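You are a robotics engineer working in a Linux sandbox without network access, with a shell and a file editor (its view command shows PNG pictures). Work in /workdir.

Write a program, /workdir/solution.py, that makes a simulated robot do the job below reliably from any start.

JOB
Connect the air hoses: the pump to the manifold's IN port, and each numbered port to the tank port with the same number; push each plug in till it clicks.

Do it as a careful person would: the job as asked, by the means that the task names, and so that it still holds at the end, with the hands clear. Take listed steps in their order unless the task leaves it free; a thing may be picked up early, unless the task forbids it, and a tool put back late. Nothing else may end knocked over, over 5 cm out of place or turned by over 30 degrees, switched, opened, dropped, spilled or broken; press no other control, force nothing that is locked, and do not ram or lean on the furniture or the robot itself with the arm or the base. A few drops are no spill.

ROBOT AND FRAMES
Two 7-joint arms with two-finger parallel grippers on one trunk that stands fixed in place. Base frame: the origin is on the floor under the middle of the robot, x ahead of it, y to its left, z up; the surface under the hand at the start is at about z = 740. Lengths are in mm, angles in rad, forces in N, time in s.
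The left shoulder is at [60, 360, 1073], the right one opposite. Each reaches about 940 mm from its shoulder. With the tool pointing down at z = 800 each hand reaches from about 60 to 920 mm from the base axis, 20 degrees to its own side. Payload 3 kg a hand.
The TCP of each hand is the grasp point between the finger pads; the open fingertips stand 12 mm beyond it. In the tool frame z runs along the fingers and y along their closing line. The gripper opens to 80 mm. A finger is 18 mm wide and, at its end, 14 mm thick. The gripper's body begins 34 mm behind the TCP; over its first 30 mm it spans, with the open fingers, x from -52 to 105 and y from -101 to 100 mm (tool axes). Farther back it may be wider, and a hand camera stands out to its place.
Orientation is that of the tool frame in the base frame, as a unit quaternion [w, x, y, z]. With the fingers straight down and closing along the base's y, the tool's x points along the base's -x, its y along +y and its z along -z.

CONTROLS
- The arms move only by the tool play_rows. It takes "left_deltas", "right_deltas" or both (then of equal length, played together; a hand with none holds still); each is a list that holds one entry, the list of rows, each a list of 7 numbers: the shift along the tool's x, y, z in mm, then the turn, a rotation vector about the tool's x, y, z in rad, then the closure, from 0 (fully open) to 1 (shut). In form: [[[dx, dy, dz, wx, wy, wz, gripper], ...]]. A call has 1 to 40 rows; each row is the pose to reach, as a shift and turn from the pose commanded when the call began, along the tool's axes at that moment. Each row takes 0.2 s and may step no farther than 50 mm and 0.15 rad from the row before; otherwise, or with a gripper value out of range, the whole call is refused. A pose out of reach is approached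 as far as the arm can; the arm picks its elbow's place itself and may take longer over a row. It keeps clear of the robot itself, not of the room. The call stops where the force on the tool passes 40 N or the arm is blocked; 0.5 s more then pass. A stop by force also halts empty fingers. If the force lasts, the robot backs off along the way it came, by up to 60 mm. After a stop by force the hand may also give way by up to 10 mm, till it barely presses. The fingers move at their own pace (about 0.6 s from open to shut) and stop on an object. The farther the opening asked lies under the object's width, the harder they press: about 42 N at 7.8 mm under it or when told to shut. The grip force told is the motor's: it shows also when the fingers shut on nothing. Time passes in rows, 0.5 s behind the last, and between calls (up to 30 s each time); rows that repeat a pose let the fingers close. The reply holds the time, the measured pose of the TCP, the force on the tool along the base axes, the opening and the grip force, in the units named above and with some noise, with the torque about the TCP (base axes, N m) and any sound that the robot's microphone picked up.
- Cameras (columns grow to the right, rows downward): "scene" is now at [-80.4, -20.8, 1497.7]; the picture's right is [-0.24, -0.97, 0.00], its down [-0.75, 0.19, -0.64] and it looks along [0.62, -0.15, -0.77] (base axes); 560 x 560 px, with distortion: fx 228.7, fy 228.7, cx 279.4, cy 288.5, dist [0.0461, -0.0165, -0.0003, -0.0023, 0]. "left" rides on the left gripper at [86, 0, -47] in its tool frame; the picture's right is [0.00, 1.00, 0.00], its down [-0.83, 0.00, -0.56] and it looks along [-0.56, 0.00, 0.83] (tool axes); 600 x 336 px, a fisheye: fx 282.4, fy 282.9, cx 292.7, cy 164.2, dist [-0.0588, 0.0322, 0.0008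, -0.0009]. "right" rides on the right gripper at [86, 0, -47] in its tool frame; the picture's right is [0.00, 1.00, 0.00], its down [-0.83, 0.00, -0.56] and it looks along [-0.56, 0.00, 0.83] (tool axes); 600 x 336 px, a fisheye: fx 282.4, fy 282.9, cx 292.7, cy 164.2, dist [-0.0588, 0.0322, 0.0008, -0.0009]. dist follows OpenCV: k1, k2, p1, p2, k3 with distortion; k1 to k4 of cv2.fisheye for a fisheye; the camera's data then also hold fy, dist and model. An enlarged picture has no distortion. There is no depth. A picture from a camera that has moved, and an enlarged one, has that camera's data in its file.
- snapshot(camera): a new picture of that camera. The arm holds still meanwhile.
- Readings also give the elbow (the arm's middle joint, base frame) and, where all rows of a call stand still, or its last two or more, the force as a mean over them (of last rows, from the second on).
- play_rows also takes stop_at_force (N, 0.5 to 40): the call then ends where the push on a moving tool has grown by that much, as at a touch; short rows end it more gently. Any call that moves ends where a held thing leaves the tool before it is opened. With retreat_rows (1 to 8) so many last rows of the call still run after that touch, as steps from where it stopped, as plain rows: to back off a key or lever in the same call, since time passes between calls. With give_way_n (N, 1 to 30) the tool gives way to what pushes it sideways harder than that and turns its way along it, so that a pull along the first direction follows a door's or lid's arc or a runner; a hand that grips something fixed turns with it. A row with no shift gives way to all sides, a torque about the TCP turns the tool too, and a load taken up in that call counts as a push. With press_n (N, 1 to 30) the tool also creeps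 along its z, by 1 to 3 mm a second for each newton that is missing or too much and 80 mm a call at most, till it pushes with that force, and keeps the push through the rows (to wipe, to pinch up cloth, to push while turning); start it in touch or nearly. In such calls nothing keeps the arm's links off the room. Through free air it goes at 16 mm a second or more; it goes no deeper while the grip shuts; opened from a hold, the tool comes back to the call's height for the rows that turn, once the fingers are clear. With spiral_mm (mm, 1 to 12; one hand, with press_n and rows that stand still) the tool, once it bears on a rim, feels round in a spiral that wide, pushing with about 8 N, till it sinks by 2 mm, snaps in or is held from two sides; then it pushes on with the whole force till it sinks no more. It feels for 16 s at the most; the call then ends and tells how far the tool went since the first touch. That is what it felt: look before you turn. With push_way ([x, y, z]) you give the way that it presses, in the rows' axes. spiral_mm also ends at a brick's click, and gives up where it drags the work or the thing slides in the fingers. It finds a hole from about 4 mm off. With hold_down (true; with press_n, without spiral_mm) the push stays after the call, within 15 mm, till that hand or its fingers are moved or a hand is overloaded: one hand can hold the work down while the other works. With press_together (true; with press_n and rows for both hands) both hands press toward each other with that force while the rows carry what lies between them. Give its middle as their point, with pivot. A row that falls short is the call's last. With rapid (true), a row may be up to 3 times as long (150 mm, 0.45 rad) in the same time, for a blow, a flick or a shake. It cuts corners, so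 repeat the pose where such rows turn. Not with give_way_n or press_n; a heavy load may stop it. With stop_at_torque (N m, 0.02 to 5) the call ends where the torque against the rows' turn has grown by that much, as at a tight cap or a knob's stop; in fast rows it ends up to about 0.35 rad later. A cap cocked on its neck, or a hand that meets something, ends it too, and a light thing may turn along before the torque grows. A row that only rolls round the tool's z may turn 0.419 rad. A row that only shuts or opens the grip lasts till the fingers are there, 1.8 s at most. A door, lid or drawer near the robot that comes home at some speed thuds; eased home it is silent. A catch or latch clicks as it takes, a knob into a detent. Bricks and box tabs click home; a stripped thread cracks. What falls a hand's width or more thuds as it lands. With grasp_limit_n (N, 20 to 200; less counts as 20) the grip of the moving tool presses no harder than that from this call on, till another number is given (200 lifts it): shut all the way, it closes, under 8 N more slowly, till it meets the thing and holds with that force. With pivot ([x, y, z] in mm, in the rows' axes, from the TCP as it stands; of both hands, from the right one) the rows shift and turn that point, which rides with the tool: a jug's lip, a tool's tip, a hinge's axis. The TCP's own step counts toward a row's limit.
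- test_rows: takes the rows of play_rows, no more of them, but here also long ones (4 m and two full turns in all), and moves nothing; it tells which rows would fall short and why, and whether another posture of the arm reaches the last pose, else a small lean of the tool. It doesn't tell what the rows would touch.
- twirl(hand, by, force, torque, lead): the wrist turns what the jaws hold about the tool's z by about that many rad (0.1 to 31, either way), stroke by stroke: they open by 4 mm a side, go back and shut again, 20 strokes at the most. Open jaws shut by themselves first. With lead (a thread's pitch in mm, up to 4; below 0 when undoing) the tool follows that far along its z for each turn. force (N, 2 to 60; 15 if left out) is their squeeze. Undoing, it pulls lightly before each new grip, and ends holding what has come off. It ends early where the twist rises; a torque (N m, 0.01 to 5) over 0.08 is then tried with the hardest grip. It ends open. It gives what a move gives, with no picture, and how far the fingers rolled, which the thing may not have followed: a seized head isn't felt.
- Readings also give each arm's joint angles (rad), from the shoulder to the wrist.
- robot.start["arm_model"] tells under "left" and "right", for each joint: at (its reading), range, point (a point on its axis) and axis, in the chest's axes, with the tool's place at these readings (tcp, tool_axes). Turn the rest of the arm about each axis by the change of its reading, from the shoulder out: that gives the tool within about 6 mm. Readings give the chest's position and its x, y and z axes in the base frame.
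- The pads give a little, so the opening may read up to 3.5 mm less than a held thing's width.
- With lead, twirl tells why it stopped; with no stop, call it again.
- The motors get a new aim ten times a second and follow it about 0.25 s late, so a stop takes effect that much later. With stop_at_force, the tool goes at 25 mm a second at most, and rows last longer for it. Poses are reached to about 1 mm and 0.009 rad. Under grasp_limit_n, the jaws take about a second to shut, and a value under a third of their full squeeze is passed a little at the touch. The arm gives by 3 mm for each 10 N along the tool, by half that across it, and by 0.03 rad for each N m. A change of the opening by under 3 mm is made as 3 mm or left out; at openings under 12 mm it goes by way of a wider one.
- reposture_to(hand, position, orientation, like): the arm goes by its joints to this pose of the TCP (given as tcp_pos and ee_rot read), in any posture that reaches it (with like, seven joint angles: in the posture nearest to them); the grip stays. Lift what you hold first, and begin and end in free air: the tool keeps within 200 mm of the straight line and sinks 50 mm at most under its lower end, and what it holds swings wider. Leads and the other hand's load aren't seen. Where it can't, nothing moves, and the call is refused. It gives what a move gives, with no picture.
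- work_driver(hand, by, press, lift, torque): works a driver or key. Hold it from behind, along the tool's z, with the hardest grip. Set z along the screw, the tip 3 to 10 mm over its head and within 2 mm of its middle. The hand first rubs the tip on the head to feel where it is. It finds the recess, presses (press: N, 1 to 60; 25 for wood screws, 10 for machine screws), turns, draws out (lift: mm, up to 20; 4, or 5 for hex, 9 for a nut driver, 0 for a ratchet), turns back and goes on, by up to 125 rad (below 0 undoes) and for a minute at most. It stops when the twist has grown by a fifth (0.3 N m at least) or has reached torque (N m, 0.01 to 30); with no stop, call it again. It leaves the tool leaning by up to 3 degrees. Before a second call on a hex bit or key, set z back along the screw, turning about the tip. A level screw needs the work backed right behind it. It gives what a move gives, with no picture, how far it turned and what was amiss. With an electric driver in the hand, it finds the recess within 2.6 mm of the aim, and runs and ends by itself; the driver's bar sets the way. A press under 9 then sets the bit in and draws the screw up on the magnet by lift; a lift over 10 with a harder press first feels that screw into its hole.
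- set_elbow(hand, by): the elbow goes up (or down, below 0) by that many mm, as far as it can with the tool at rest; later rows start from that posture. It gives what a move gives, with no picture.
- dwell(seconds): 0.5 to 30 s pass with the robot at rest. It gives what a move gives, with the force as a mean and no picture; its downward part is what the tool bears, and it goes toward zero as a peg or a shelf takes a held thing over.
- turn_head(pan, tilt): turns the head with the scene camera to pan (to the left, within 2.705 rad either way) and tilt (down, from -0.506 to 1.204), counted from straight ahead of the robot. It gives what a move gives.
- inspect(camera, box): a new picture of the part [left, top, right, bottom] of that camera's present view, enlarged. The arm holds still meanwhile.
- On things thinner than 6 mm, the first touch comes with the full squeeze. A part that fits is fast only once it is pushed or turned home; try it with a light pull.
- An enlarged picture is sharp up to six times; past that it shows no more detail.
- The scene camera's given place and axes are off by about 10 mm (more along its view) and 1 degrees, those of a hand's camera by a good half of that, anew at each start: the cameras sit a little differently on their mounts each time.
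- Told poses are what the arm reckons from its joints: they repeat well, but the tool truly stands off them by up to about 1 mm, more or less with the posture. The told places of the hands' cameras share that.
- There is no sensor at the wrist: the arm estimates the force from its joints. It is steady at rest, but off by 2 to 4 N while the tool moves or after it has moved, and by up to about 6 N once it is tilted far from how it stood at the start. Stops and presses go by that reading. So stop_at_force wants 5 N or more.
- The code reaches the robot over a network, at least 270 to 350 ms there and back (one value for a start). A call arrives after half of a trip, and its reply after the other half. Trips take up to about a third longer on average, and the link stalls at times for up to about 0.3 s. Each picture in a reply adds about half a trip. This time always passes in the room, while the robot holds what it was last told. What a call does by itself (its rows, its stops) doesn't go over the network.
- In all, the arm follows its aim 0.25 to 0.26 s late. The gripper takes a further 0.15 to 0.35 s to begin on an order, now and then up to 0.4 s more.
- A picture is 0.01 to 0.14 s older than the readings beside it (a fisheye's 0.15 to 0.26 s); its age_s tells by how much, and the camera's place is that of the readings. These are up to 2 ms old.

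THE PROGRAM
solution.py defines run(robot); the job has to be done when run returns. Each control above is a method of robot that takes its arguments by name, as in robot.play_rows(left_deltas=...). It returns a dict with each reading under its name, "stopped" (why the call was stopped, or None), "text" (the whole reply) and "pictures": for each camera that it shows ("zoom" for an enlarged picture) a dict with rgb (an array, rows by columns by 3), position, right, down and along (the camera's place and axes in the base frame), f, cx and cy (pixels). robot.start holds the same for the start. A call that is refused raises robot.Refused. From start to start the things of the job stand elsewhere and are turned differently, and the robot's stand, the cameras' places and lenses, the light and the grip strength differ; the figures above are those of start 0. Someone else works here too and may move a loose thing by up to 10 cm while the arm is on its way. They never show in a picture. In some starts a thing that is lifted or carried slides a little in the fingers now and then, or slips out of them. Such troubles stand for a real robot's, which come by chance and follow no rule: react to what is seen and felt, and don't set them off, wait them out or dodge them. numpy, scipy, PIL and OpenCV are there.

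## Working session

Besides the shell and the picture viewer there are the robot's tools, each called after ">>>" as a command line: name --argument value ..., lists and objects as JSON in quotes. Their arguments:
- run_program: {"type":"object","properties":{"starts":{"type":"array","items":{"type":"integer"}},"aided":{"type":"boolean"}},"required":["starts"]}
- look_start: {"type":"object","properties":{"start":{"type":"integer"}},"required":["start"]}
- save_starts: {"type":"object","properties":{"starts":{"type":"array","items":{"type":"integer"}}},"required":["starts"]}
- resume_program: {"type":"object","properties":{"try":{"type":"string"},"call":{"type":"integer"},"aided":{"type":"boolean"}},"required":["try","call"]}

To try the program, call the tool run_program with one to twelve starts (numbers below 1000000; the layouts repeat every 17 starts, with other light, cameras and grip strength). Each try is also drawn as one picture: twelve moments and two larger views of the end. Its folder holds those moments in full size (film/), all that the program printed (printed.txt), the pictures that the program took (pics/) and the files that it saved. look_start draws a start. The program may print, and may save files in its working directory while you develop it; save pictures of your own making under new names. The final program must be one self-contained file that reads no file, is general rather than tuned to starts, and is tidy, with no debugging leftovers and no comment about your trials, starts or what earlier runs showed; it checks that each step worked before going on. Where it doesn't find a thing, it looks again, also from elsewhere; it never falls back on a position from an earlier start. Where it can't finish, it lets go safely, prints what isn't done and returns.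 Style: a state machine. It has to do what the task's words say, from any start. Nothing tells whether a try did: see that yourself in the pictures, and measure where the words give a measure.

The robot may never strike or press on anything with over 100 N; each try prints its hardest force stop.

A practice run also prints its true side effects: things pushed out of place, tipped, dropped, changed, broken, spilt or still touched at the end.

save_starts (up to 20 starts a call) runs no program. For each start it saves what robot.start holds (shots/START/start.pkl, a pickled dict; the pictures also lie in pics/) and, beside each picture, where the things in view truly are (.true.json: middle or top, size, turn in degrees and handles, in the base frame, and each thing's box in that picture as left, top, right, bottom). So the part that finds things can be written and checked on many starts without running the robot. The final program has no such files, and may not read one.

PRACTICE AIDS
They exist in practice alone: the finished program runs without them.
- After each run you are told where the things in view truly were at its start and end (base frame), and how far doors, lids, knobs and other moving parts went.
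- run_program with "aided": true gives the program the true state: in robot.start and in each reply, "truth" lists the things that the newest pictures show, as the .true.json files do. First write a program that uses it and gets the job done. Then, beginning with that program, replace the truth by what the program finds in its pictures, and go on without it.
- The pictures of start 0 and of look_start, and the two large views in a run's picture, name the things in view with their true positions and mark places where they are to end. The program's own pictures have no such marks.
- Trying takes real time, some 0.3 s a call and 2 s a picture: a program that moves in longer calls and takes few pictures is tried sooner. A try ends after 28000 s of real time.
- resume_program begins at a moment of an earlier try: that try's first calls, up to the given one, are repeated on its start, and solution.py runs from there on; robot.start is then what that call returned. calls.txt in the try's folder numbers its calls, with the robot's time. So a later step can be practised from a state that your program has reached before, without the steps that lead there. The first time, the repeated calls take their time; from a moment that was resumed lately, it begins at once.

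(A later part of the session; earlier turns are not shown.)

```bash
cd /workdir && cat src/c_plugs.py; cat src/d_room.py
```

```text
# ---------------------------------------------------------------- plugs and hoses

# Along the plug from its middle toward the nose, and its radii.
TAIL, WAIST, SHOULDER, NOSE = -20., -14., 11., 20.
MOUTH_RADIUS, TAIL_RADIUS, BARREL, NOSE_RADIUS = 2.5, 4.2, 6.5, 2.75
HOSE_RADIUS, HOSE_LENGTH = 3., 500.
MAT_THICKNESS = 5.


def paleness(view):
    return np.log(cv2.GaussianBlur(view.rgb[..., ::2].min(2).astype(np.float32), (0, 0), 0.6) + 20)


def greenness(view):
    """0 to 1: how much each pixel has the hoses' colour, whatever the light's cast."""
    level = np.log(cv2.GaussianBlur(view.rgb.astype(np.float32), (0, 0), 0.6) + 10)
    over_red, over_blue = level[..., 1] - level[..., 0], level[..., 1] - level[..., 2]
    over_red, over_blue = over_red - np.median(over_red), over_blue - np.median(over_blue)
    return np.clip((np.minimum(over_red, 2 * over_blue) - 0.15) / 0.25, 0, 1)


def plug_outline(view, centre, yaw):
    """Points on a lying plug's outline as the view sees it, from its middle, and the outward normals."""
    way = heading(yaw)
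    side = np.cross(way, centre - view.place)
    side /= norm(side)
    near = np.cross(way, side)
    along = np.r_[-18, -16, np.arange(-12, 10, 3), 14, 16, 18]
    radius = np.where(along > SHOULDER, NOSE_RADIUS, np.interp(along, [TAIL, WAIST], [TAIL_RADIUS, BARREL]))
    points = [along[:, None] * way + sign * radius[:, None] * side for sign in (1, -1)]
    normals = [np.tile(sign * side, (len(along), 1)) for sign in (1, -1)]
    for end, rim, spots in ((TAIL, TAIL_RADIUS, np.linspace(-2, 2, 6)),
                            (SHOULDER, BARREL, (-5.2, -4.6, -4, 4, 4.6, 5.2))):
        spots = np.array(spots, float)[:, None]
        facing = (view.place - centre) @ way * end > 0
        bulge = np.sqrt(rim**2 - spots**2) * (-1 if facing and end > 0 else 1)
        points.append(end * way + spots * side + bulge * near)
        normals.append(np.tile(np.sign(end) * way, (len(spots), 1)))
    return np.concatenate(points), np.concatenate(normals)


def fit_plug(view, pale, centre, yaw):
    """Lays a plug's outline on the picture's edges; returns its middle, its yaw and how well it fits."""
    pixel = norm(centre - view.place) / view.focal[0]
    span = np.arange(-3, 4)
    for step in (1.5, 0.5, 0.17):
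        shifts = np.array([[x, y, 0.] for x in span for y in span]) * step
        tries = []
        for turn in yaw + span * step / 14:
            points, normals = plug_outline(view, centre, turn)
            points, reach = centre + shifts[:, None] + points, normals * max(step, pixel, 0.3)
            contrast = view.sample(points - reach, pale) - view.sample(points + reach, pale)
            score = np.tanh(contrast / 0.25).mean(1)
            tries.append((score.max(), turn, centre + shifts[np.argmax(score)]))
        score, yaw, centre = max(tries, key=lambda t: t[0])
    return centre, wrap(yaw), score


class Plug:
    """A plug that lies loose: its middle and the way its nose points."""

    def __init__(self, centre, yaw, fit=1.):
        self.centre, self.yaw, self.fit = centre, yaw, fit
        self.tail = centre + TAIL * heading(yaw)
        self.handle = centre - 1.5 * heading(yaw) + 8.5 * UP
        self.course = self.far_end = None


class TopView:
    """Pictures laid onto the work surface, one cell a millimetre."""

    def __init__(self, views, low, high, ground):
        self.views, self.low, self.ground = views, np.array(low[:2], float), ground
        self.pales = [paleness(view) for view in views]
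        x, y = np.meshgrid(np.arange(low[0], high[0]), np.arange(low[1], high[1]), indexing='ij')
        grid = np.stack([x, y, x], -1).astype(float)
        grid[..., 2] = ground(grid) + HOSE_RADIUS
        self.green = np.max([view.sample(grid, greenness(view)) * view.shows(grid) for view in views], 0)

    def at(self, points, layer=None):
        """The greenness (or another layer) under these points; 0 outside."""
        layer = self.green if layer is None else layer
        cells = np.round(np.asarray(points)[..., :2] - self.low).astype(int)
        inside = np.all((cells >= 0) & (cells < layer.shape), -1)
        return layer[cells[..., 0] * inside, cells[..., 1] * inside] * inside

    def best_view(self, point):
        return np.argmin([norm(view.project(point) / view.rgb.shape[1::-1] - 0.5) for view in self.views])

    def shadows(self, point):
        """Where each view shows a point that is off the ground."""
        return np.array([view.hit(view.project(point), UP * (TABLE + 8)) for view in self.views])

    def elbow_room(self, plug, plugs):
        """A layer with the distance from all but this plug and its hose."""
        def cells(points):
            return np.int32(np.asarray(points)[:, :2] - self.low)[:, ::-1].copy()

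        bare = np.uint8(self.green < 0.5)
        cv2.polylines(bare, [cells(plug.course)], False, 1, 12)
        for other in plugs:
            if other is not plug:
                cv2.polylines(bare, [cells([other.tail, other.centre + NOSE * heading(other.yaw)])], False, 0, 13)
        return cv2.distanceTransform(bare, cv2.DIST_L2, 3)

    def hose_ends(self):
        """Places where a hose runs out, with the way it heads there."""
        spots = np.argwhere(self.green[::2, ::2] > 0.5) * 2 + self.low
        soft = cv2.GaussianBlur(self.green, (0, 0), 1.2)
        yaws = np.linspace(-np.pi, np.pi, 36, endpoint=False)
        scores = []
        for yaw in yaws:
            way = heading(yaw)[:2]
            behind = np.min([self.at(spots - way * s, soft) for s in (0, 6, 12, 18)], 0)
            ahead = np.max([self.at(spots + 9 * heading(yaw + t)[:2], soft) for t in np.linspace(-1, 1, 7)], 0)
            scores.append(behind - ahead)
        best, ends = np.max(scores, 0), []
        for i in np.argsort(-best)[:np.sum(best > 0.4)]:
            if all(norm(spots[i] - spot) > 9 for spot, _ in ends):
                ends.append((spots[i], yaws[np.argmax([score[i] for score in scores])]))
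        return ends

    def plugs(self, allowed=lambda spot: True):
        found = []
        for spot, yaw in [end for end in self.hose_ends() if allowed(end[0])][:40]:
            fits = []
            for turn in yaw + np.array([0, -0.45, 0.45]):
                centre = np.r_[spot, 0] + (1 - TAIL) * heading(turn)
                centre[2] = self.ground(centre) + BARREL
                k = self.best_view(centre)
                if self.views[k].shows(centre, 5):
                    fits.append(Plug(*fit_plug(self.views[k], self.pales[k], centre, turn)))
            found += sorted(fits, key=lambda plug: -plug.fit)[:1]
        plugs = []
        for plug in sorted(found, key=lambda plug: -plug.fit):
            if plug.fit > 0.55 and all(norm(plug.centre - other.centre) > 11 for other in plugs):
                plugs.append(plug)
        return plugs

    def trace(self, start, yaw, goals):
        """Follows a hose, straight through crossings; returns its course and the goal it ends at, if any."""
        ridge = cv2.GaussianBlur(self.green, (0, 0), 1.5)
        along = np.arange(2., 37, 2)
        kinks, bends = np.reshape(np.meshgrid(np.linspace(-0.3, 0.3, 9), np.linspace(-0.045, 0.045, 19)), (2, -1, 1))
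        weight = np.exp(-along / 25) / np.exp(-along / 25).sum()
        course = [np.array(start[:2], float)]
        while len(course) * 4 < HOSE_LENGTH + 120:
            way = yaw + kinks + bends * along
            fan = course[-1] + 2 * np.cumsum(np.stack([np.cos(way), np.sin(way)], -1), 1)
            score = self.at(fan, ridge) @ weight - 0.8 * kinks[:, 0]**2 - 60 * bends[:, 0]**2
            best = np.argmax(score)
            for k, goal in enumerate(goals):
                if len(course) > 30 and norm(goal[:2] - fan[best, :4]).min() < 6:
                    return np.array(course + [goal[:2]]), k
            if score[best] < 0.15:
                break
            course.append(fan[best, 1])
            yaw = way[best, 1]
        return np.array(course), None


def find_barrel(view, guess, way, reach=4.):
    """The middle of the held plug's barrel where it ends at the waist, seen from behind."""
    side = np.cross(UP, way) / norm(np.cross(UP, way))
    up = np.cross(way, side)
    cell = 0.1
    span = np.arange(-120, 121) * cell
    grid = guess + span[None, :, None] * side + span[:, None, None] * up
    level = np.log(cv2.GaussianBlur(view.sample(grid), (0, 0), 1.2) + 15)
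    slopes = [cv2.Sobel(level, cv2.CV_32F, *order) / 8 for order in ((1, 0), (0, 1))]
    green = cv2.dilate(view.sample(grid, greenness(view)), np.ones((7, 7), np.uint8))
    radii = BARREL * np.arange(0.9, 1.12, 0.005)
    inner = int(reach / cell)
    score = np.zeros((len(radii), 2 * inner + 1, 2 * inner + 1))
    angles = np.linspace(0, 2 * np.pi, 64, endpoint=False)
    for angle in angles:
        c, s = np.cos(angle), np.sin(angle)
        edge = np.tanh(norm(slopes[0] * c + slopes[1] * s) / 0.15) * (1 - green)
        for k, radius in enumerate(radii):
            middle = 120 + c * radius / cell, 120 + s * radius / cell
            score[k] += cv2.getRectSubPix(edge.astype(np.float32), score.shape[1:], middle)
    k, i, j = np.unravel_index(np.argmax(score), score.shape)
    seen = guess + cell * ((j - inner) * side + (i - inner) * up)
    return view.place + (seen - view.place) * BARREL / radii[k]


def find_pitch(view, tail, way):
    """The held plug's tail and how far its nose is raised, from its outline's height over the hose on a dark ground."""
    heights = np.arange(-1, 15, 0.05)
    grid = tail + heights[:, None, None] * UP + np.linspace(-1, 1, 9)[:, None] * np.cross(UP, way)
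    level = np.log(cv2.GaussianBlur(view.sample(grid), (0, 0), 2).mean(1) + 15)
    axis = heights[np.argmin(np.gradient(level[:, 1] - level[:, 0]) * (abs(heights - MOUTH_RADIUS) < 2))] - MOUTH_RADIUS
    outline = heights[np.argmin(np.gradient(level[:, 0]) * (abs(heights - axis - 8.5) < 3.5))]
    pitches, rims = np.arange(-0.1, 0.35, 0.002), np.array([[WAIST], [SHOULDER]]) - TAIL
    distance, eye = (tail - view.place) @ way, (view.place - tail) @ UP
    expected = eye + ((axis + rims * np.sin(pitches) + BARREL - eye) * distance / (distance + rims)).max(0)
    return tail + axis * UP, pitches[np.argmin(((expected - outline) / 0.15)**2 + (pitches / 0.035)**2)]


# ---------------------------------------------------------------- devices

PORT_PITCH, TANK_PITCH = 44., 84.
# Width, depth and height of the pump, a tank and the manifold, by their number of ports.
SIZES = {1: (75, 90, 68), 2: (170, 90, 155), 5: (250, 74, 62)}


class Ring:
    """The ring round an empty port, as the scene camera sees it."""

    def __init__(self, view, centre, yaw):
        self.view, self.yaw = view, yaw
        self.sight = (centre - view.place) @ view.axes
        self.spot = view.hit(view.project(centre), UP * PORT_HEIGHT)
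        self.tint = tint(view, centre, yaw)
        side, up = np.meshgrid(np.arange(-11, 11.1, 0.5), np.arange(-36, -13, 0.5))
        self.label = view.sample(centre + side[..., None] * across(yaw) + up[..., None] * UP).min(2)

    def likeness(self, other):
        """How well the numbers under two rings agree, and their colours."""
        digits = cv2.matchTemplate(self.label, other.label[4:-4, 4:-4], cv2.TM_CCOEFF_NORMED).max()
        return digits - 0.3 * norm(self.tint - other.tint)


def find_rings(views, low, high, yaw):
    x, y = np.meshgrid(np.arange(low[0], high[0], 1.5), np.arange(low[1], high[1], 1.5))
    grid = np.stack([x, y, np.full_like(x, PORT_HEIGHT)], -1)
    found = []
    for view in views:
        for i, j in peaks(ring_score(view, grid, yaw), 0.2, 15)[:12]:
            centre, turn, share = fit_ring(view, grid[i, j], yaw, free_yaw=True)
            if share > 0.7 and view.shows(centre, 14):
                found.append((norm(view.project(centre) - view.rgb.shape[0] / 2), Ring(view, centre, turn)))
    rings = []
    for _, ring in sorted(found, key=lambda item: item[0]):
        if all(norm(ring.spot - other.spot) > 15 for other in rings):
            rings.append(ring)
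    return sorted(rings, key=lambda ring: ring.spot[1])


class Port:
    def __init__(self, device, offset, ring):
        self.device, self.offset, self.ring = device, offset, ring
        self.clicked = False

    @property
    def point(self):
        return self.device.centre + self.offset * across(self.device.yaw)

    def along(self, depth):
        """The point on the port's axis that lies `depth` inside the device's face."""
        return self.point + depth * heading(self.device.yaw)


class Device:
    """A box with a row of ports on its face; heading(yaw) leads into the ports."""

    def __init__(self, name, rings, pitch=0.):
        self.name, self.is_tank = name, len(rings) == 2
        self.ports = [Port(self, (i - (len(rings) - 1) / 2) * pitch, ring) for i, ring in enumerate(rings)]
        self.settle([(port, port.ring.spot) for port in self.ports], rings[0].yaw)

    def settle(self, sightings, yaw):
        """Takes its place from pairs of a port and where that was seen."""
        (first, a), (last, b) = sightings[0], sightings[-1]
        if first is not last:
            yaw = np.arctan2(*((b - a) * np.sign(last.offset - first.offset))[1::-1]) - np.pi / 2
        self.yaw = wrap(yaw)
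        self.centre = np.mean([spot - port.offset * across(yaw) for port, spot in sightings], 0)

    def find_again(self, rings):
        """Moves to where most of its rings are seen; returns the pairs of port and ring."""
        def matches(centre, yaw):
            return [(port, ring) for port in self.ports for ring in rings
                    if norm(ring.tint - port.ring.tint) < 0.12
                    and norm(centre + port.offset * across(yaw) - ring.spot) < 10]

        places = [(ring.spot - port.offset * across(ring.yaw), ring.yaw)
                  for port in self.ports for ring in rings if not port.clicked]
        places = [(self.centre, self.yaw)] + [p for p in places if norm(p[0] - self.centre) < 125]
        seen = matches(*max(places, key=lambda p: len(matches(*p)) - norm(p[0] - self.centre) / 200))
        if seen and max(norm(port.point - ring.spot) for port, ring in seen) > 3:
            self.settle([(port, ring.spot) for port, ring in seen], seen[0][1].yaw)
        return seen


def even_row(rings):
    """The five rings that follow each other at the manifold's pitch."""
    def unevenness(row):
        return abs(norm(np.diff([ring.spot for ring in row], axis=0)) - PORT_PITCH).max()

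    row = min((rings[i:i + 5] for i in range(len(rings) - 4)), key=unevenness, default=None)
    if row is None or unevenness(row) > 6:
        raise Trouble('the manifold is not in sight')
    return row


def recognise(rings):
    """The devices, manifold first, and the pairs of ports that are to be joined."""
    def colourfulness(ring):
        return np.ptp(ring.tint)

    if len(rings) != 10:
        raise Trouble(f'{len(rings)} ports are in sight, not ten')
    row = even_row(rings)
    others = [ring for ring in rings if ring not in row]
    outlet = min(others, key=colourfulness)
    others.remove(outlet)
    if max(abs(norm(others[i].spot - others[i + 1].spot) - TANK_PITCH) for i in (0, 2)) > 9:
        raise Trouble('the two tanks are not in sight')
    manifold, pump = Device('manifold', row, PORT_PITCH), Device('pump', [outlet])
    tanks = [Device('right tank', others[:2], TANK_PITCH), Device('left tank', others[2:], TANK_PITCH)]
    inlet = min(manifold.ports, key=lambda port: colourfulness(port.ring))
    numbered, tank_ports = [p for p in manifold.ports if p is not inlet], tanks[0].ports + tanks[1].ports
    pairs = linear_sum_assignment([[-a.ring.likeness(b.ring) for b in tank_ports] for a in numbered])
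    links = [(numbered[i], tank_ports[j]) for i, j in zip(*pairs)] + [(inlet, pump.ports[0])]
    links = [sorted(link, key=lambda port: port.point[1]) for link in links]
    return [manifold, pump, *tanks], sorted(links, key=lambda link: -norm(link[0].point - link[1].point))


# ---------------------------------------------------------------- room for the hands

def block(x, y, z, spacing=12):
    """Points that fill a box."""
    ranges = [np.linspace(low, high, int((high - low) / spacing) + 2) for low, high in (x, y, z)]
    return np.stack(np.meshgrid(*ranges), -1).reshape(-1, 3)


HAND_SHAPE = np.concatenate([
    block((-20, 20), (-101, 101), (-60, -34)), block((-31, 31), (-101, 101), (-110, -60), 20),
    block((-52, -29), (-45, 45), (-83, -46)), block((-50, 50), (-50, 50), (-260, -115), 30),
    [(x, y, z) for x, z in ((71, -63), (92, -50), (105, -70), (86, -83)) for y in (-14, 0, 14)]])
FINGER_SHAPE = np.array([(x, y, z) for x in (-9, 9) for z, thick in ((12, 14), (0, 16), (-17, 21)) for y in (0, thick)])
TRAVEL_HEIGHT = TABLE + 85.


class Room:
    """The row of devices, the mat before them, and what the hands must keep clear of."""

    def __init__(self, devices):
        self.devices = devices
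        self.origin, self.yaw = devices[0].centre.copy(), devices[0].yaw
        self.forward, self.leftward = heading(self.yaw), across(self.yaw)
        reach = [self.side(d.centre) + sign * SIZES[len(d.ports)][0] / 2 for d in devices for sign in (-1, 1)]
        self.span = min(reach), max(reach)
        self.mat_edge = 0.

    def front(self, points):
        """How far points lie in front of the devices' faces."""
        return (self.origin - points[..., :3]) @ self.forward

    def side(self, points):
        return (points[..., :3] - self.origin) @ self.leftward

    def point(self, front, side, height):
        front, side, height = (np.asarray(v, float)[..., None] for v in (front, side, height))
        return self.origin - front * self.forward + side * self.leftward + (height - self.origin[2]) * UP

    def ground(self, points):
        return TABLE + MAT_THICKNESS * (self.front(points) < self.mat_edge)

    def find_mat(self, view):
        """Finds the mat's front edge as the sharpest lasting change of colour."""
        fronts, sides = np.arange(110., 380), np.arange(-120., 120, 3)
        colours = np.log(view.sample(self.point(fronts[:, None], sides, TABLE + MAT_THICKNESS / 2)) + 10)
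        profile = median_filter(np.median(colours, 1), (21, 1), mode='nearest')
        steps = [norm(profile[i - 8:i].mean(0) - profile[i:i + 8].mean(0)) for i in range(8, len(fronts) - 8)]
        self.mat_edge = fronts[8 + np.argmax(steps)]

    def boxes(self, beside):
        """Middle, yaw and half sizes of the devices, the plugs in them, and the clutter beside them."""
        for device in set(self.devices) - {beside}:
            width, depth, height = SIZES[len(device.ports)]
            middle = device.centre + heading(device.yaw) * depth / 2
            yield np.r_[middle[:2], TABLE], device.yaw, (depth / 2, width / 2, height + MAT_THICKNESS)
            for port in device.ports:
                if port.clicked:
                    yield port.along(-18), device.yaw, (18, BARREL, BARREL)
        for side in (self.span[0] - 225, self.span[1] + 225):
            yield self.point(0, side, TABLE), self.yaw, (180, 200, 68)

    def clearance(self, states, beside=None):
        """The least distance of the hand, in any of these states, from all that stands (beside one device)."""
        clouds = []
        for state in np.reshape(states, (-1, 7)):
            finger = FINGER_SHAPE + (0, max(state[6], 12) / 2, 0)
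            clouds.append(state[:3] + np.concatenate([HAND_SHAPE, finger, finger * (1, -1, 1)]) @ axes(state).T)
        cloud = np.concatenate(clouds)
        return min((abs((cloud - middle) @ np.array([heading(yaw), across(yaw), UP]).T) - half).max(1).min()
                   for middle, yaw, half in self.boxes(beside))

    def route(self, start, goal):
        """Five states that lead up, round and down to the goal, or None where no way is clear."""
        wanted = min(15, self.clearance(start), self.clearance(goal)) - 1
        for rise, back in ((0, 0), (0, 140), (40, 140), (110, 140), (200, 220)):
            raised = [changed(s, z=max(s[2], TRAVEL_HEIGHT + rise)) for s in (start, goal)]
            backed = [changed(s, -self.forward * max(0, back - self.front(s))) for s in raised]
            path = [raised[0], backed[0], backed[1], raised[1], goal]
            if self.clearance(fill_in(start[None], np.array(path)[:, None], 15, 0.1)) >= wanted:
                return path
        return None
```

```bash
cd /workdir && cat src/a_base.py; cat src/z_debug.py; cat mk.sh tmp/mkx.sh; ls tmp | head -100; ls
```

```text
"""Connects an air pump, a manifold and two twin tanks with push-fit hoses."""
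from itertools import islice, product

import cv2
import numpy as np
from scipy.ndimage import median_filter
from scipy.optimize import least_squares, linear_sum_assignment
from scipy.spatial.transform import Rotation

HANDS = ('left', 'right')
UP = np.array([0., 0., 1.])
TABLE = 740.
FINGERS_DOWN = np.diag([-1., 1., -1.])


class Trouble(Exception):
    """A step did not work; the state machine looks again and tries anew."""


# ---------------------------------------------------------------- geometry

def heading(yaw):
    return np.array([np.cos(yaw), np.sin(yaw), 0.])


def across(yaw):
    return np.array([-np.sin(yaw), np.cos(yaw), 0.])


def wrap(angle):
    return (angle + np.pi) % (2 * np.pi) - np.pi


def norm(v):
    return np.linalg.norm(v, axis=-1)


def pose(point, yaw=0., tilt=0., roll=0., gap=80.):
    """A hand's state: x, y, z, yaw, tilt (fingers forward), roll (left side up), gap."""
    return np.array([*point, yaw, tilt, roll, gap], float)


def changed(state, by=(0, 0, 0), **values):
    state = state.copy()
    state[:3] += by
    for name, value in values.items():
        state[('x', 'y', 'z', 'yaw', 'tilt', 'roll', 'gap').index(name)] = value
    return state


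def axes(state):
    return Rotation.from_euler('ZXY', [state[3], state[5], -state[4]]).as_matrix() @ FINGERS_DOWN


def state_of(point, tool, gap=80.):
    yaw, roll, back = Rotation.from_matrix(tool @ FINGERS_DOWN).as_euler('ZXY')
    return pose(point, yaw, -back, roll, gap)


def fill_in(last, goals, step, turn):
    """States of one or two hands through the goals, none farther than `step` and `turn` from the last."""
    states = []
    for goal in goals:
        move = goal - last
        count = int(max(norm(move[:, :3]).max() / step, norm(move[:, 3:6]).max() / turn)) + 1
        for i in range(1, count + 1):
            states.append(last + move * i / count)
            states[-1][:, 6] = goal[:, 6]
        last = goal
    return np.array(states)


# ---------------------------------------------------------------- pictures

class View:
    """A picture and its camera; `mend` (shift, turn) corrects the camera's mounting."""

    def __init__(self, data, mend=np.zeros(6)):
        self.data = data
        self.told_axes = np.array([data['right'], data['down'], data['along']], float).T
        self.told_place = np.array(data['position'], float)
        self.place = self.told_place + self.told_axes @ mend[:3]
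        self.axes = self.told_axes @ Rotation.from_rotvec(mend[3:]).as_matrix()
        self.focal = np.array([data['f'], data.get('fy', data['f'])])
        self.middle = np.array([data['cx'], data['cy']])
        self.rgb = data['rgb']

    def project(self, points):
        local = (np.asarray(points, float) - self.place) @ self.axes
        flat = local[..., :2] / np.maximum(local[..., 2:], 1e-3)
        r = norm(flat)[..., None] + 1e-9
        k = self.data.get('dist')
        if self.data.get('model') == 'fisheye':
            t = np.arctan(r)
            flat = flat * t * (1 + k[0] * t**2 + k[1] * t**4 + k[2] * t**6 + k[3] * t**8) / r
        elif k is not None:
            flat = flat * (1 + k[0] * r**2 + k[1] * r**4)
        return flat * self.focal + self.middle

    def ray(self, pixels):
        """Lines of sight of an enlarged (undistorted) picture."""
        flat = (np.asarray(pixels, float) - self.middle) / self.focal
        rays = np.concatenate([flat, np.ones_like(flat[..., :1])], -1) @ self.axes.T
        return rays / norm(rays)[..., None]

    def hit(self, pixels, point, normal=UP):
        rays = self.ray(pixels)
        return self.place + rays * ((point - self.place) @ normal / (rays @ normal))[..., None]

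    def shows(self, points, margin=0):
        pixels = self.project(points)
        return np.all((pixels >= margin) & (pixels <= np.array(self.rgb.shape[1::-1]) - 1 - margin), -1)

    def sample(self, points, image=None):
        """Colours at a two-dimensional array of points."""
        pixels = self.project(points).astype(np.float32)
        image = self.rgb.astype(np.float32) if image is None else image
        return cv2.remap(image, pixels[..., 0], pixels[..., 1], cv2.INTER_LINEAR, borderMode=cv2.BORDER_REPLICATE)


# ---------------------------------------------------------------- the robot

class Arm:
    """An arm's kinematics."""

    def __init__(self, start, hand):
        model, chest, turn = start['arm_model'][hand], start['chest position'], np.array(start['chest axes'])
        self.zero, self.limits = np.array(model['at']), np.array(model['range']).T
        self.points, self.axes = chest + model['point'] @ turn, model['axis'] @ turn
        self.frame = chest + (model['tcp'] + np.r_[np.zeros((1, 3)), model['tool_axes']]) @ turn

    def state(self, joints):
        """The hand's state at these joint angles."""
        frame = self.frame
        for point, axis, angle in list(zip(self.points, self.axes, joints - self.zero))[::-1]:
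            frame = point + Rotation.from_rotvec(axis * angle).apply(frame - point)
        return state_of(frame[0], (frame[1:] - frame[0]).T)

    def posture(self, state, like):
        """Joint angles near `like` that reach the state with the forearm unrolled, and by how much they miss it."""
        def misfit(joints):
            reached = self.state(joints)
            turn = Rotation.from_matrix(axes(state).T @ axes(reached)).as_rotvec()
            return np.r_[reached[:3] - state[:3], 200 * turn, 3 * joints[4], 0.3 * (joints - like)]

        low, high = self.limits[0] + 0.08, self.limits[1] - 0.08
        fit = least_squares(misfit, np.clip(like, low, high), bounds=(low, high), max_nfev=40)
        return fit.x, norm(fit.fun[:6])


class Body:
    """Moves the hands through lists of states and takes enlarged pictures."""

    def __init__(self, robot):
        self.robot, self.heard = robot, ''
        self.aim = {hand: pose((0, 0, 0)) for hand in HANDS}
        self.read(robot.start)
        self.aim = {hand: self.now[hand].copy() for hand in HANDS}
        self.arms = {hand: Arm(robot.start, hand) for hand in HANDS}
        self.lens = dict(robot.start['pictures'])
        self.mend = {camera: np.zeros(6) for camera in self.lens}
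        self.mount = {}
        for hand in HANDS:
            view, tool = View(self.lens[hand]), axes(self.now[hand])
            self.mount[hand] = tool.T @ (view.place - self.now[hand][:3]), tool.T @ view.axes

    def read(self, reply):
        self.now, self.joints = {}, {}
        for hand in HANDS:
            tool = Rotation.from_quat(np.roll(reply[hand + '_ee_rot'], -1)).as_matrix()
            now = state_of(reply[hand + '_tcp_pos'], tool, reply[hand + '_finger_gap'])
            self.now[hand] = changed(now, yaw=self.aim[hand][3] + wrap(now[3] - self.aim[hand][3]))
            self.joints[hand] = np.array(reply[hand + '_joint angles'])

    def steps(self, paths, step, turn):
        return fill_in(np.array([self.aim[hand] for hand in paths]), np.stack(list(paths.values()), 1), step, turn)

    def rows(self, hand, states):
        tool = axes(self.aim[hand])
        return [[*(tool.T @ (s[:3] - self.aim[hand][:3])).tolist(),
                 *Rotation.from_matrix(tool.T @ axes(s)).as_rotvec().tolist(),
                 float(np.clip(1 - s[6] / 80, 0, 1))] for s in states]

    def play(self, paths, step=48., turn=0.13, **options):
        """Runs {hand: [state, ...]}; returns why it stopped, or None."""
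        states = self.steps(paths, step, turn)
        while len(states):
            start = np.array([self.aim[hand] for hand in paths])
            within = norm(states[:40, :, 3:6] - start[:, 3:6]).max(1) < 2.4
            count = len(within) if within.all() else int(np.argmin(within))
            part, states = states[:count], states[count:]
            rows = {hand + '_deltas': [self.rows(hand, part[:, i])] for i, hand in enumerate(paths)}
            reply = self.robot.play_rows(**rows, **options)
            self.aim.update(zip(paths, part[-1].copy()))
            self.read(reply)
            self.heard += ' '.join(line for line in reply['text'].splitlines() if line.startswith('heard'))
            if reply['stopped']:
                for i, hand in enumerate(paths):
                    self.aim[hand] = self.aim_after_stop(hand, start[i], part[-1, i], reply['stopped'])
                return reply['stopped']
        return None

    def aim_after_stop(self, hand, start, goal, why):
        now = self.now[hand]
        way = goal[:3] - start[:3]
        if "row's line" in why and norm(way) > 0 and np.allclose(start[3:6], goal[3:6]):
            return changed(start, way * ((now[:3] - start[:3]) @ way) / (way @ way), gap=goal[6])
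        return changed(now, gap=goal[6])

    def arrived(self, hand):
        miss = self.now[hand] - self.aim[hand]
        return norm(miss[:3]) < 6 and norm(miss[3:6]) < 0.06

    def reposture(self, hand, state, joints):
        orientation = np.roll(Rotation.from_matrix(axes(state)).as_quat(), 1)
        reply = self.robot.reposture_to(hand=hand, position=state[:3].tolist(), orientation=orientation.tolist(),
                                        like=list(joints))
        self.aim[hand] = changed(state, gap=self.aim[hand][6])
        self.read(reply)
        if reply['stopped']:
            self.aim[hand] = self.now[hand].copy()

    def camera(self, name):
        """The camera as it stands now, with its whole field of view."""
        data = self.lens[name]
        if name in HANDS:
            tool, (place, turn) = axes(self.now[name]), self.mount[name]
            right, down, along = (tool @ turn).T
            data = dict(data, position=self.now[name][:3] + tool @ place, right=right, down=down, along=along)
        return View(data, self.mend[name])

    def look(self, name, points):
        """An enlarged picture that takes in the given points."""
        whole = self.camera(name)
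        pixels = whole.project(np.reshape(points, (-1, 3)))
        size = np.array(whole.rgb.shape[1::-1])
        half = np.clip(np.ptp(pixels, axis=0).max() / 2, size.max() / 12, size.min() / 2)
        middle = np.clip((pixels.min(0) + pixels.max(0)) / 2, half, size - half)
        box = [int(round(v)) for v in (*(middle - half), *(middle + half))]
        return View(self.robot.inspect(camera=name, box=box)['pictures']['zoom'], self.mend[name])


# ======================================================== debugging only
import pickle
np.set_printoptions(precision=1, suppress=True, linewidth=250)
MOST_TROUBLES = 10
class Dbg(Job):
    def __init__(self, robot):
        self.f = open('log.txt', 'w'); self.truth = None; self.calls = 0; self.t = 0; self.F = np.zeros(3)
        for name in ('inspect','play_rows','reposture_to','test_rows','snapshot','turn_head'):
            setattr(robot, name, self.count(getattr(robot, name)))
        super().__init__(robot)
        for name in ('survey','spread','pick','sight_port','push','release','free_plug','recover','find_devices','line_up','take_at_port','regrip'):
            if hasattr(self, name): setattr(self, name, self.wrap(name, getattr(self, name)))
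    def count(self, fn):
        def g(**k):
            self.calls += 1
            if self.calls > 1200: raise KeyboardInterrupt('too many calls')
            r = fn(**k); self.t = r.get('t', self.t); self.F = np.array(r.get('right_wrist_force', self.F)); self.truth = r.get('truth', self.truth)
            if r.get('stopped') and 'stop_at_force' not in k: self.say('   STOP', self.calls, r['stopped'][:150])
            if 'like' in k and not self.carrying: self.say('   repost', self.calls, k['hand'])
            h = [l for l in r['text'].splitlines() if l.startswith('heard') and 'snap' not in l]
            if h: self.say('   HEARD', self.calls, h)
            return r
        return g
    def say(self, *a):
        print(*[np.round(x, 2) if isinstance(x, (float, np.floating)) else x for x in a], file=self.f, flush=True)
    def calibrate_hand_camera(self, m):
        super().calibrate_hand_camera(m); self.say('cal', self.body.mend['right'][:3], np.degrees(self.body.mend['right'][3:]))
    def wrap(self, name, fn):
        def g():
            self.say('>>', name, self.calls, self.t, *([self.port.device.name, self.port.offset] if name == 'push' else []))
            if name == 'push': self.dev0 = self.dev()
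            try: r = fn()
            except Exception as e:
                self.say('!!', repr(e), self.body.now['right'], self.F, self.body.joints['right']); raise
            if name == 'survey':
                f = lambda p: p and (int(self.room.front(p.centre)), int(self.room.side(p.centre)), int(np.degrees(p.yaw)))
                self.say('hoses', len(self.loose), [[f(p) for p in h] for h in self.hoses], 'mate', f(self.mate))
            return r
        g.__name__ = name
        return g
    def true_plug(self):
        now = self.body.now['right']
        return [t for t in self.truth or [] if t['name'] == 'hose plug' and norm(np.array(t['centre']) - now[:3]) < 30]
    def measure_hold(self):
        old = self.nose; super().measure_hold(); now = self.body.now['right']; t = self.true_plug()
        self.say('   hold', axes(now) @ (self.nose - old), 'nose', axes(now) @ self.nose, now[6], *(['true-model', np.array(t[0]['centre']) - (now[:3] + axes(now) @ self.nose - 20 * heading(now[3])), t[0]['tilt']] if t else []), self.body.joints['right'])
    def level_plug(self):
        try: super().level_plug()
        finally:
            now = self.body.now['right']; t = self.true_plug(); p = GRIP_TILT - self.tilt
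            self.say('   pitch', np.degrees(p), *(['true', t[0]['tilt'] - 90, np.array(t[0]['centre']) - (now[:3] + axes(now) @ self.nose - 20 * (heading(now[3]) + p * UP))] if t else []))
    def carry(self, grips, goals, width=13):
        if len(grips) == 1: self.say('   carry', width, {h: (int(self.room.front(g)), int(self.room.side(g)), int(np.degrees(g[3]))) for h, g in grips.items()}, {h: (int(self.room.front(g)), int(self.room.side(g)), int(np.degrees(g[3]))) for h, g in goals.items()})
        super().carry(grips, goals, width)
    def dev(self):
        return [t['centre'][:2] + [t['yaw']] for t in self.truth or [] if 'hose' not in t['name'] and 'mat' not in t['name'] and norm(np.array(t['centre'][:2]) - self.port.device.centre[:2]) < 75]
    def twist_to(self, depth, tilt):
        super().twist_to(depth, tilt)
        b = self.body; now = b.now['right']
        self.say('     ', depth, tilt, self.lag[2], now[:3] + axes(now) @ self.pivot + 28 * heading(now[3]) - self.port.point, self.F, self.dev(), [t['tilt'] for t in self.true_plug()], b.joints['right'][4:6], b.heard)
def run(robot):
    Dbg(robot).run()
#!/bin/bash
cd /workdir; if [ "$1" = final ]; then cat src/[a-y]_*.py > solution.py; else cat src/[a-z]_*.py > solution.py; fi; python3 -m pyflakes solution.py 2>/dev/null; python3 -c "import ast;ast.parse(open('solution.py').read())"
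cd /workdir; (cat src/[a-z]_*.py; echo "$2"; cat tmp/$1.py) > solution.py
L.py
a.png
b.png
ba.py
bin.py
c1.py
cal.pkl
cal.py
e1.py
e16.py
e17.py
e18.py
e51.py
ed.py
end0.png
end1.png
end2.png
ex.sh
faults.py
final_052.py
grid.py
h0.png
h1.png
h2.png
h3.png
h4.png
j1.py
k1.py
kin.py
l.txt
lib0.py
m.png
m0.png
m1.png
m1.py
m2.py
mk7.sh
mkx.sh
mont.py
p1.py
p2.py
p3.py
p4.py
p5.py
p6.py
pk.py
plan.py
ring0.py
shares.py
src_038
src_044
src_047
src_051
sum.py
t50.py
tile.py
v.png
v.py
v2.png
v2.py
x1.py
x2.py
x3.py
x4.py
x5.py
x6.py
x7.py
x8.py
x9.py
mk.sh
pics
runs
shots
solution.py
src
start0
tmp
```

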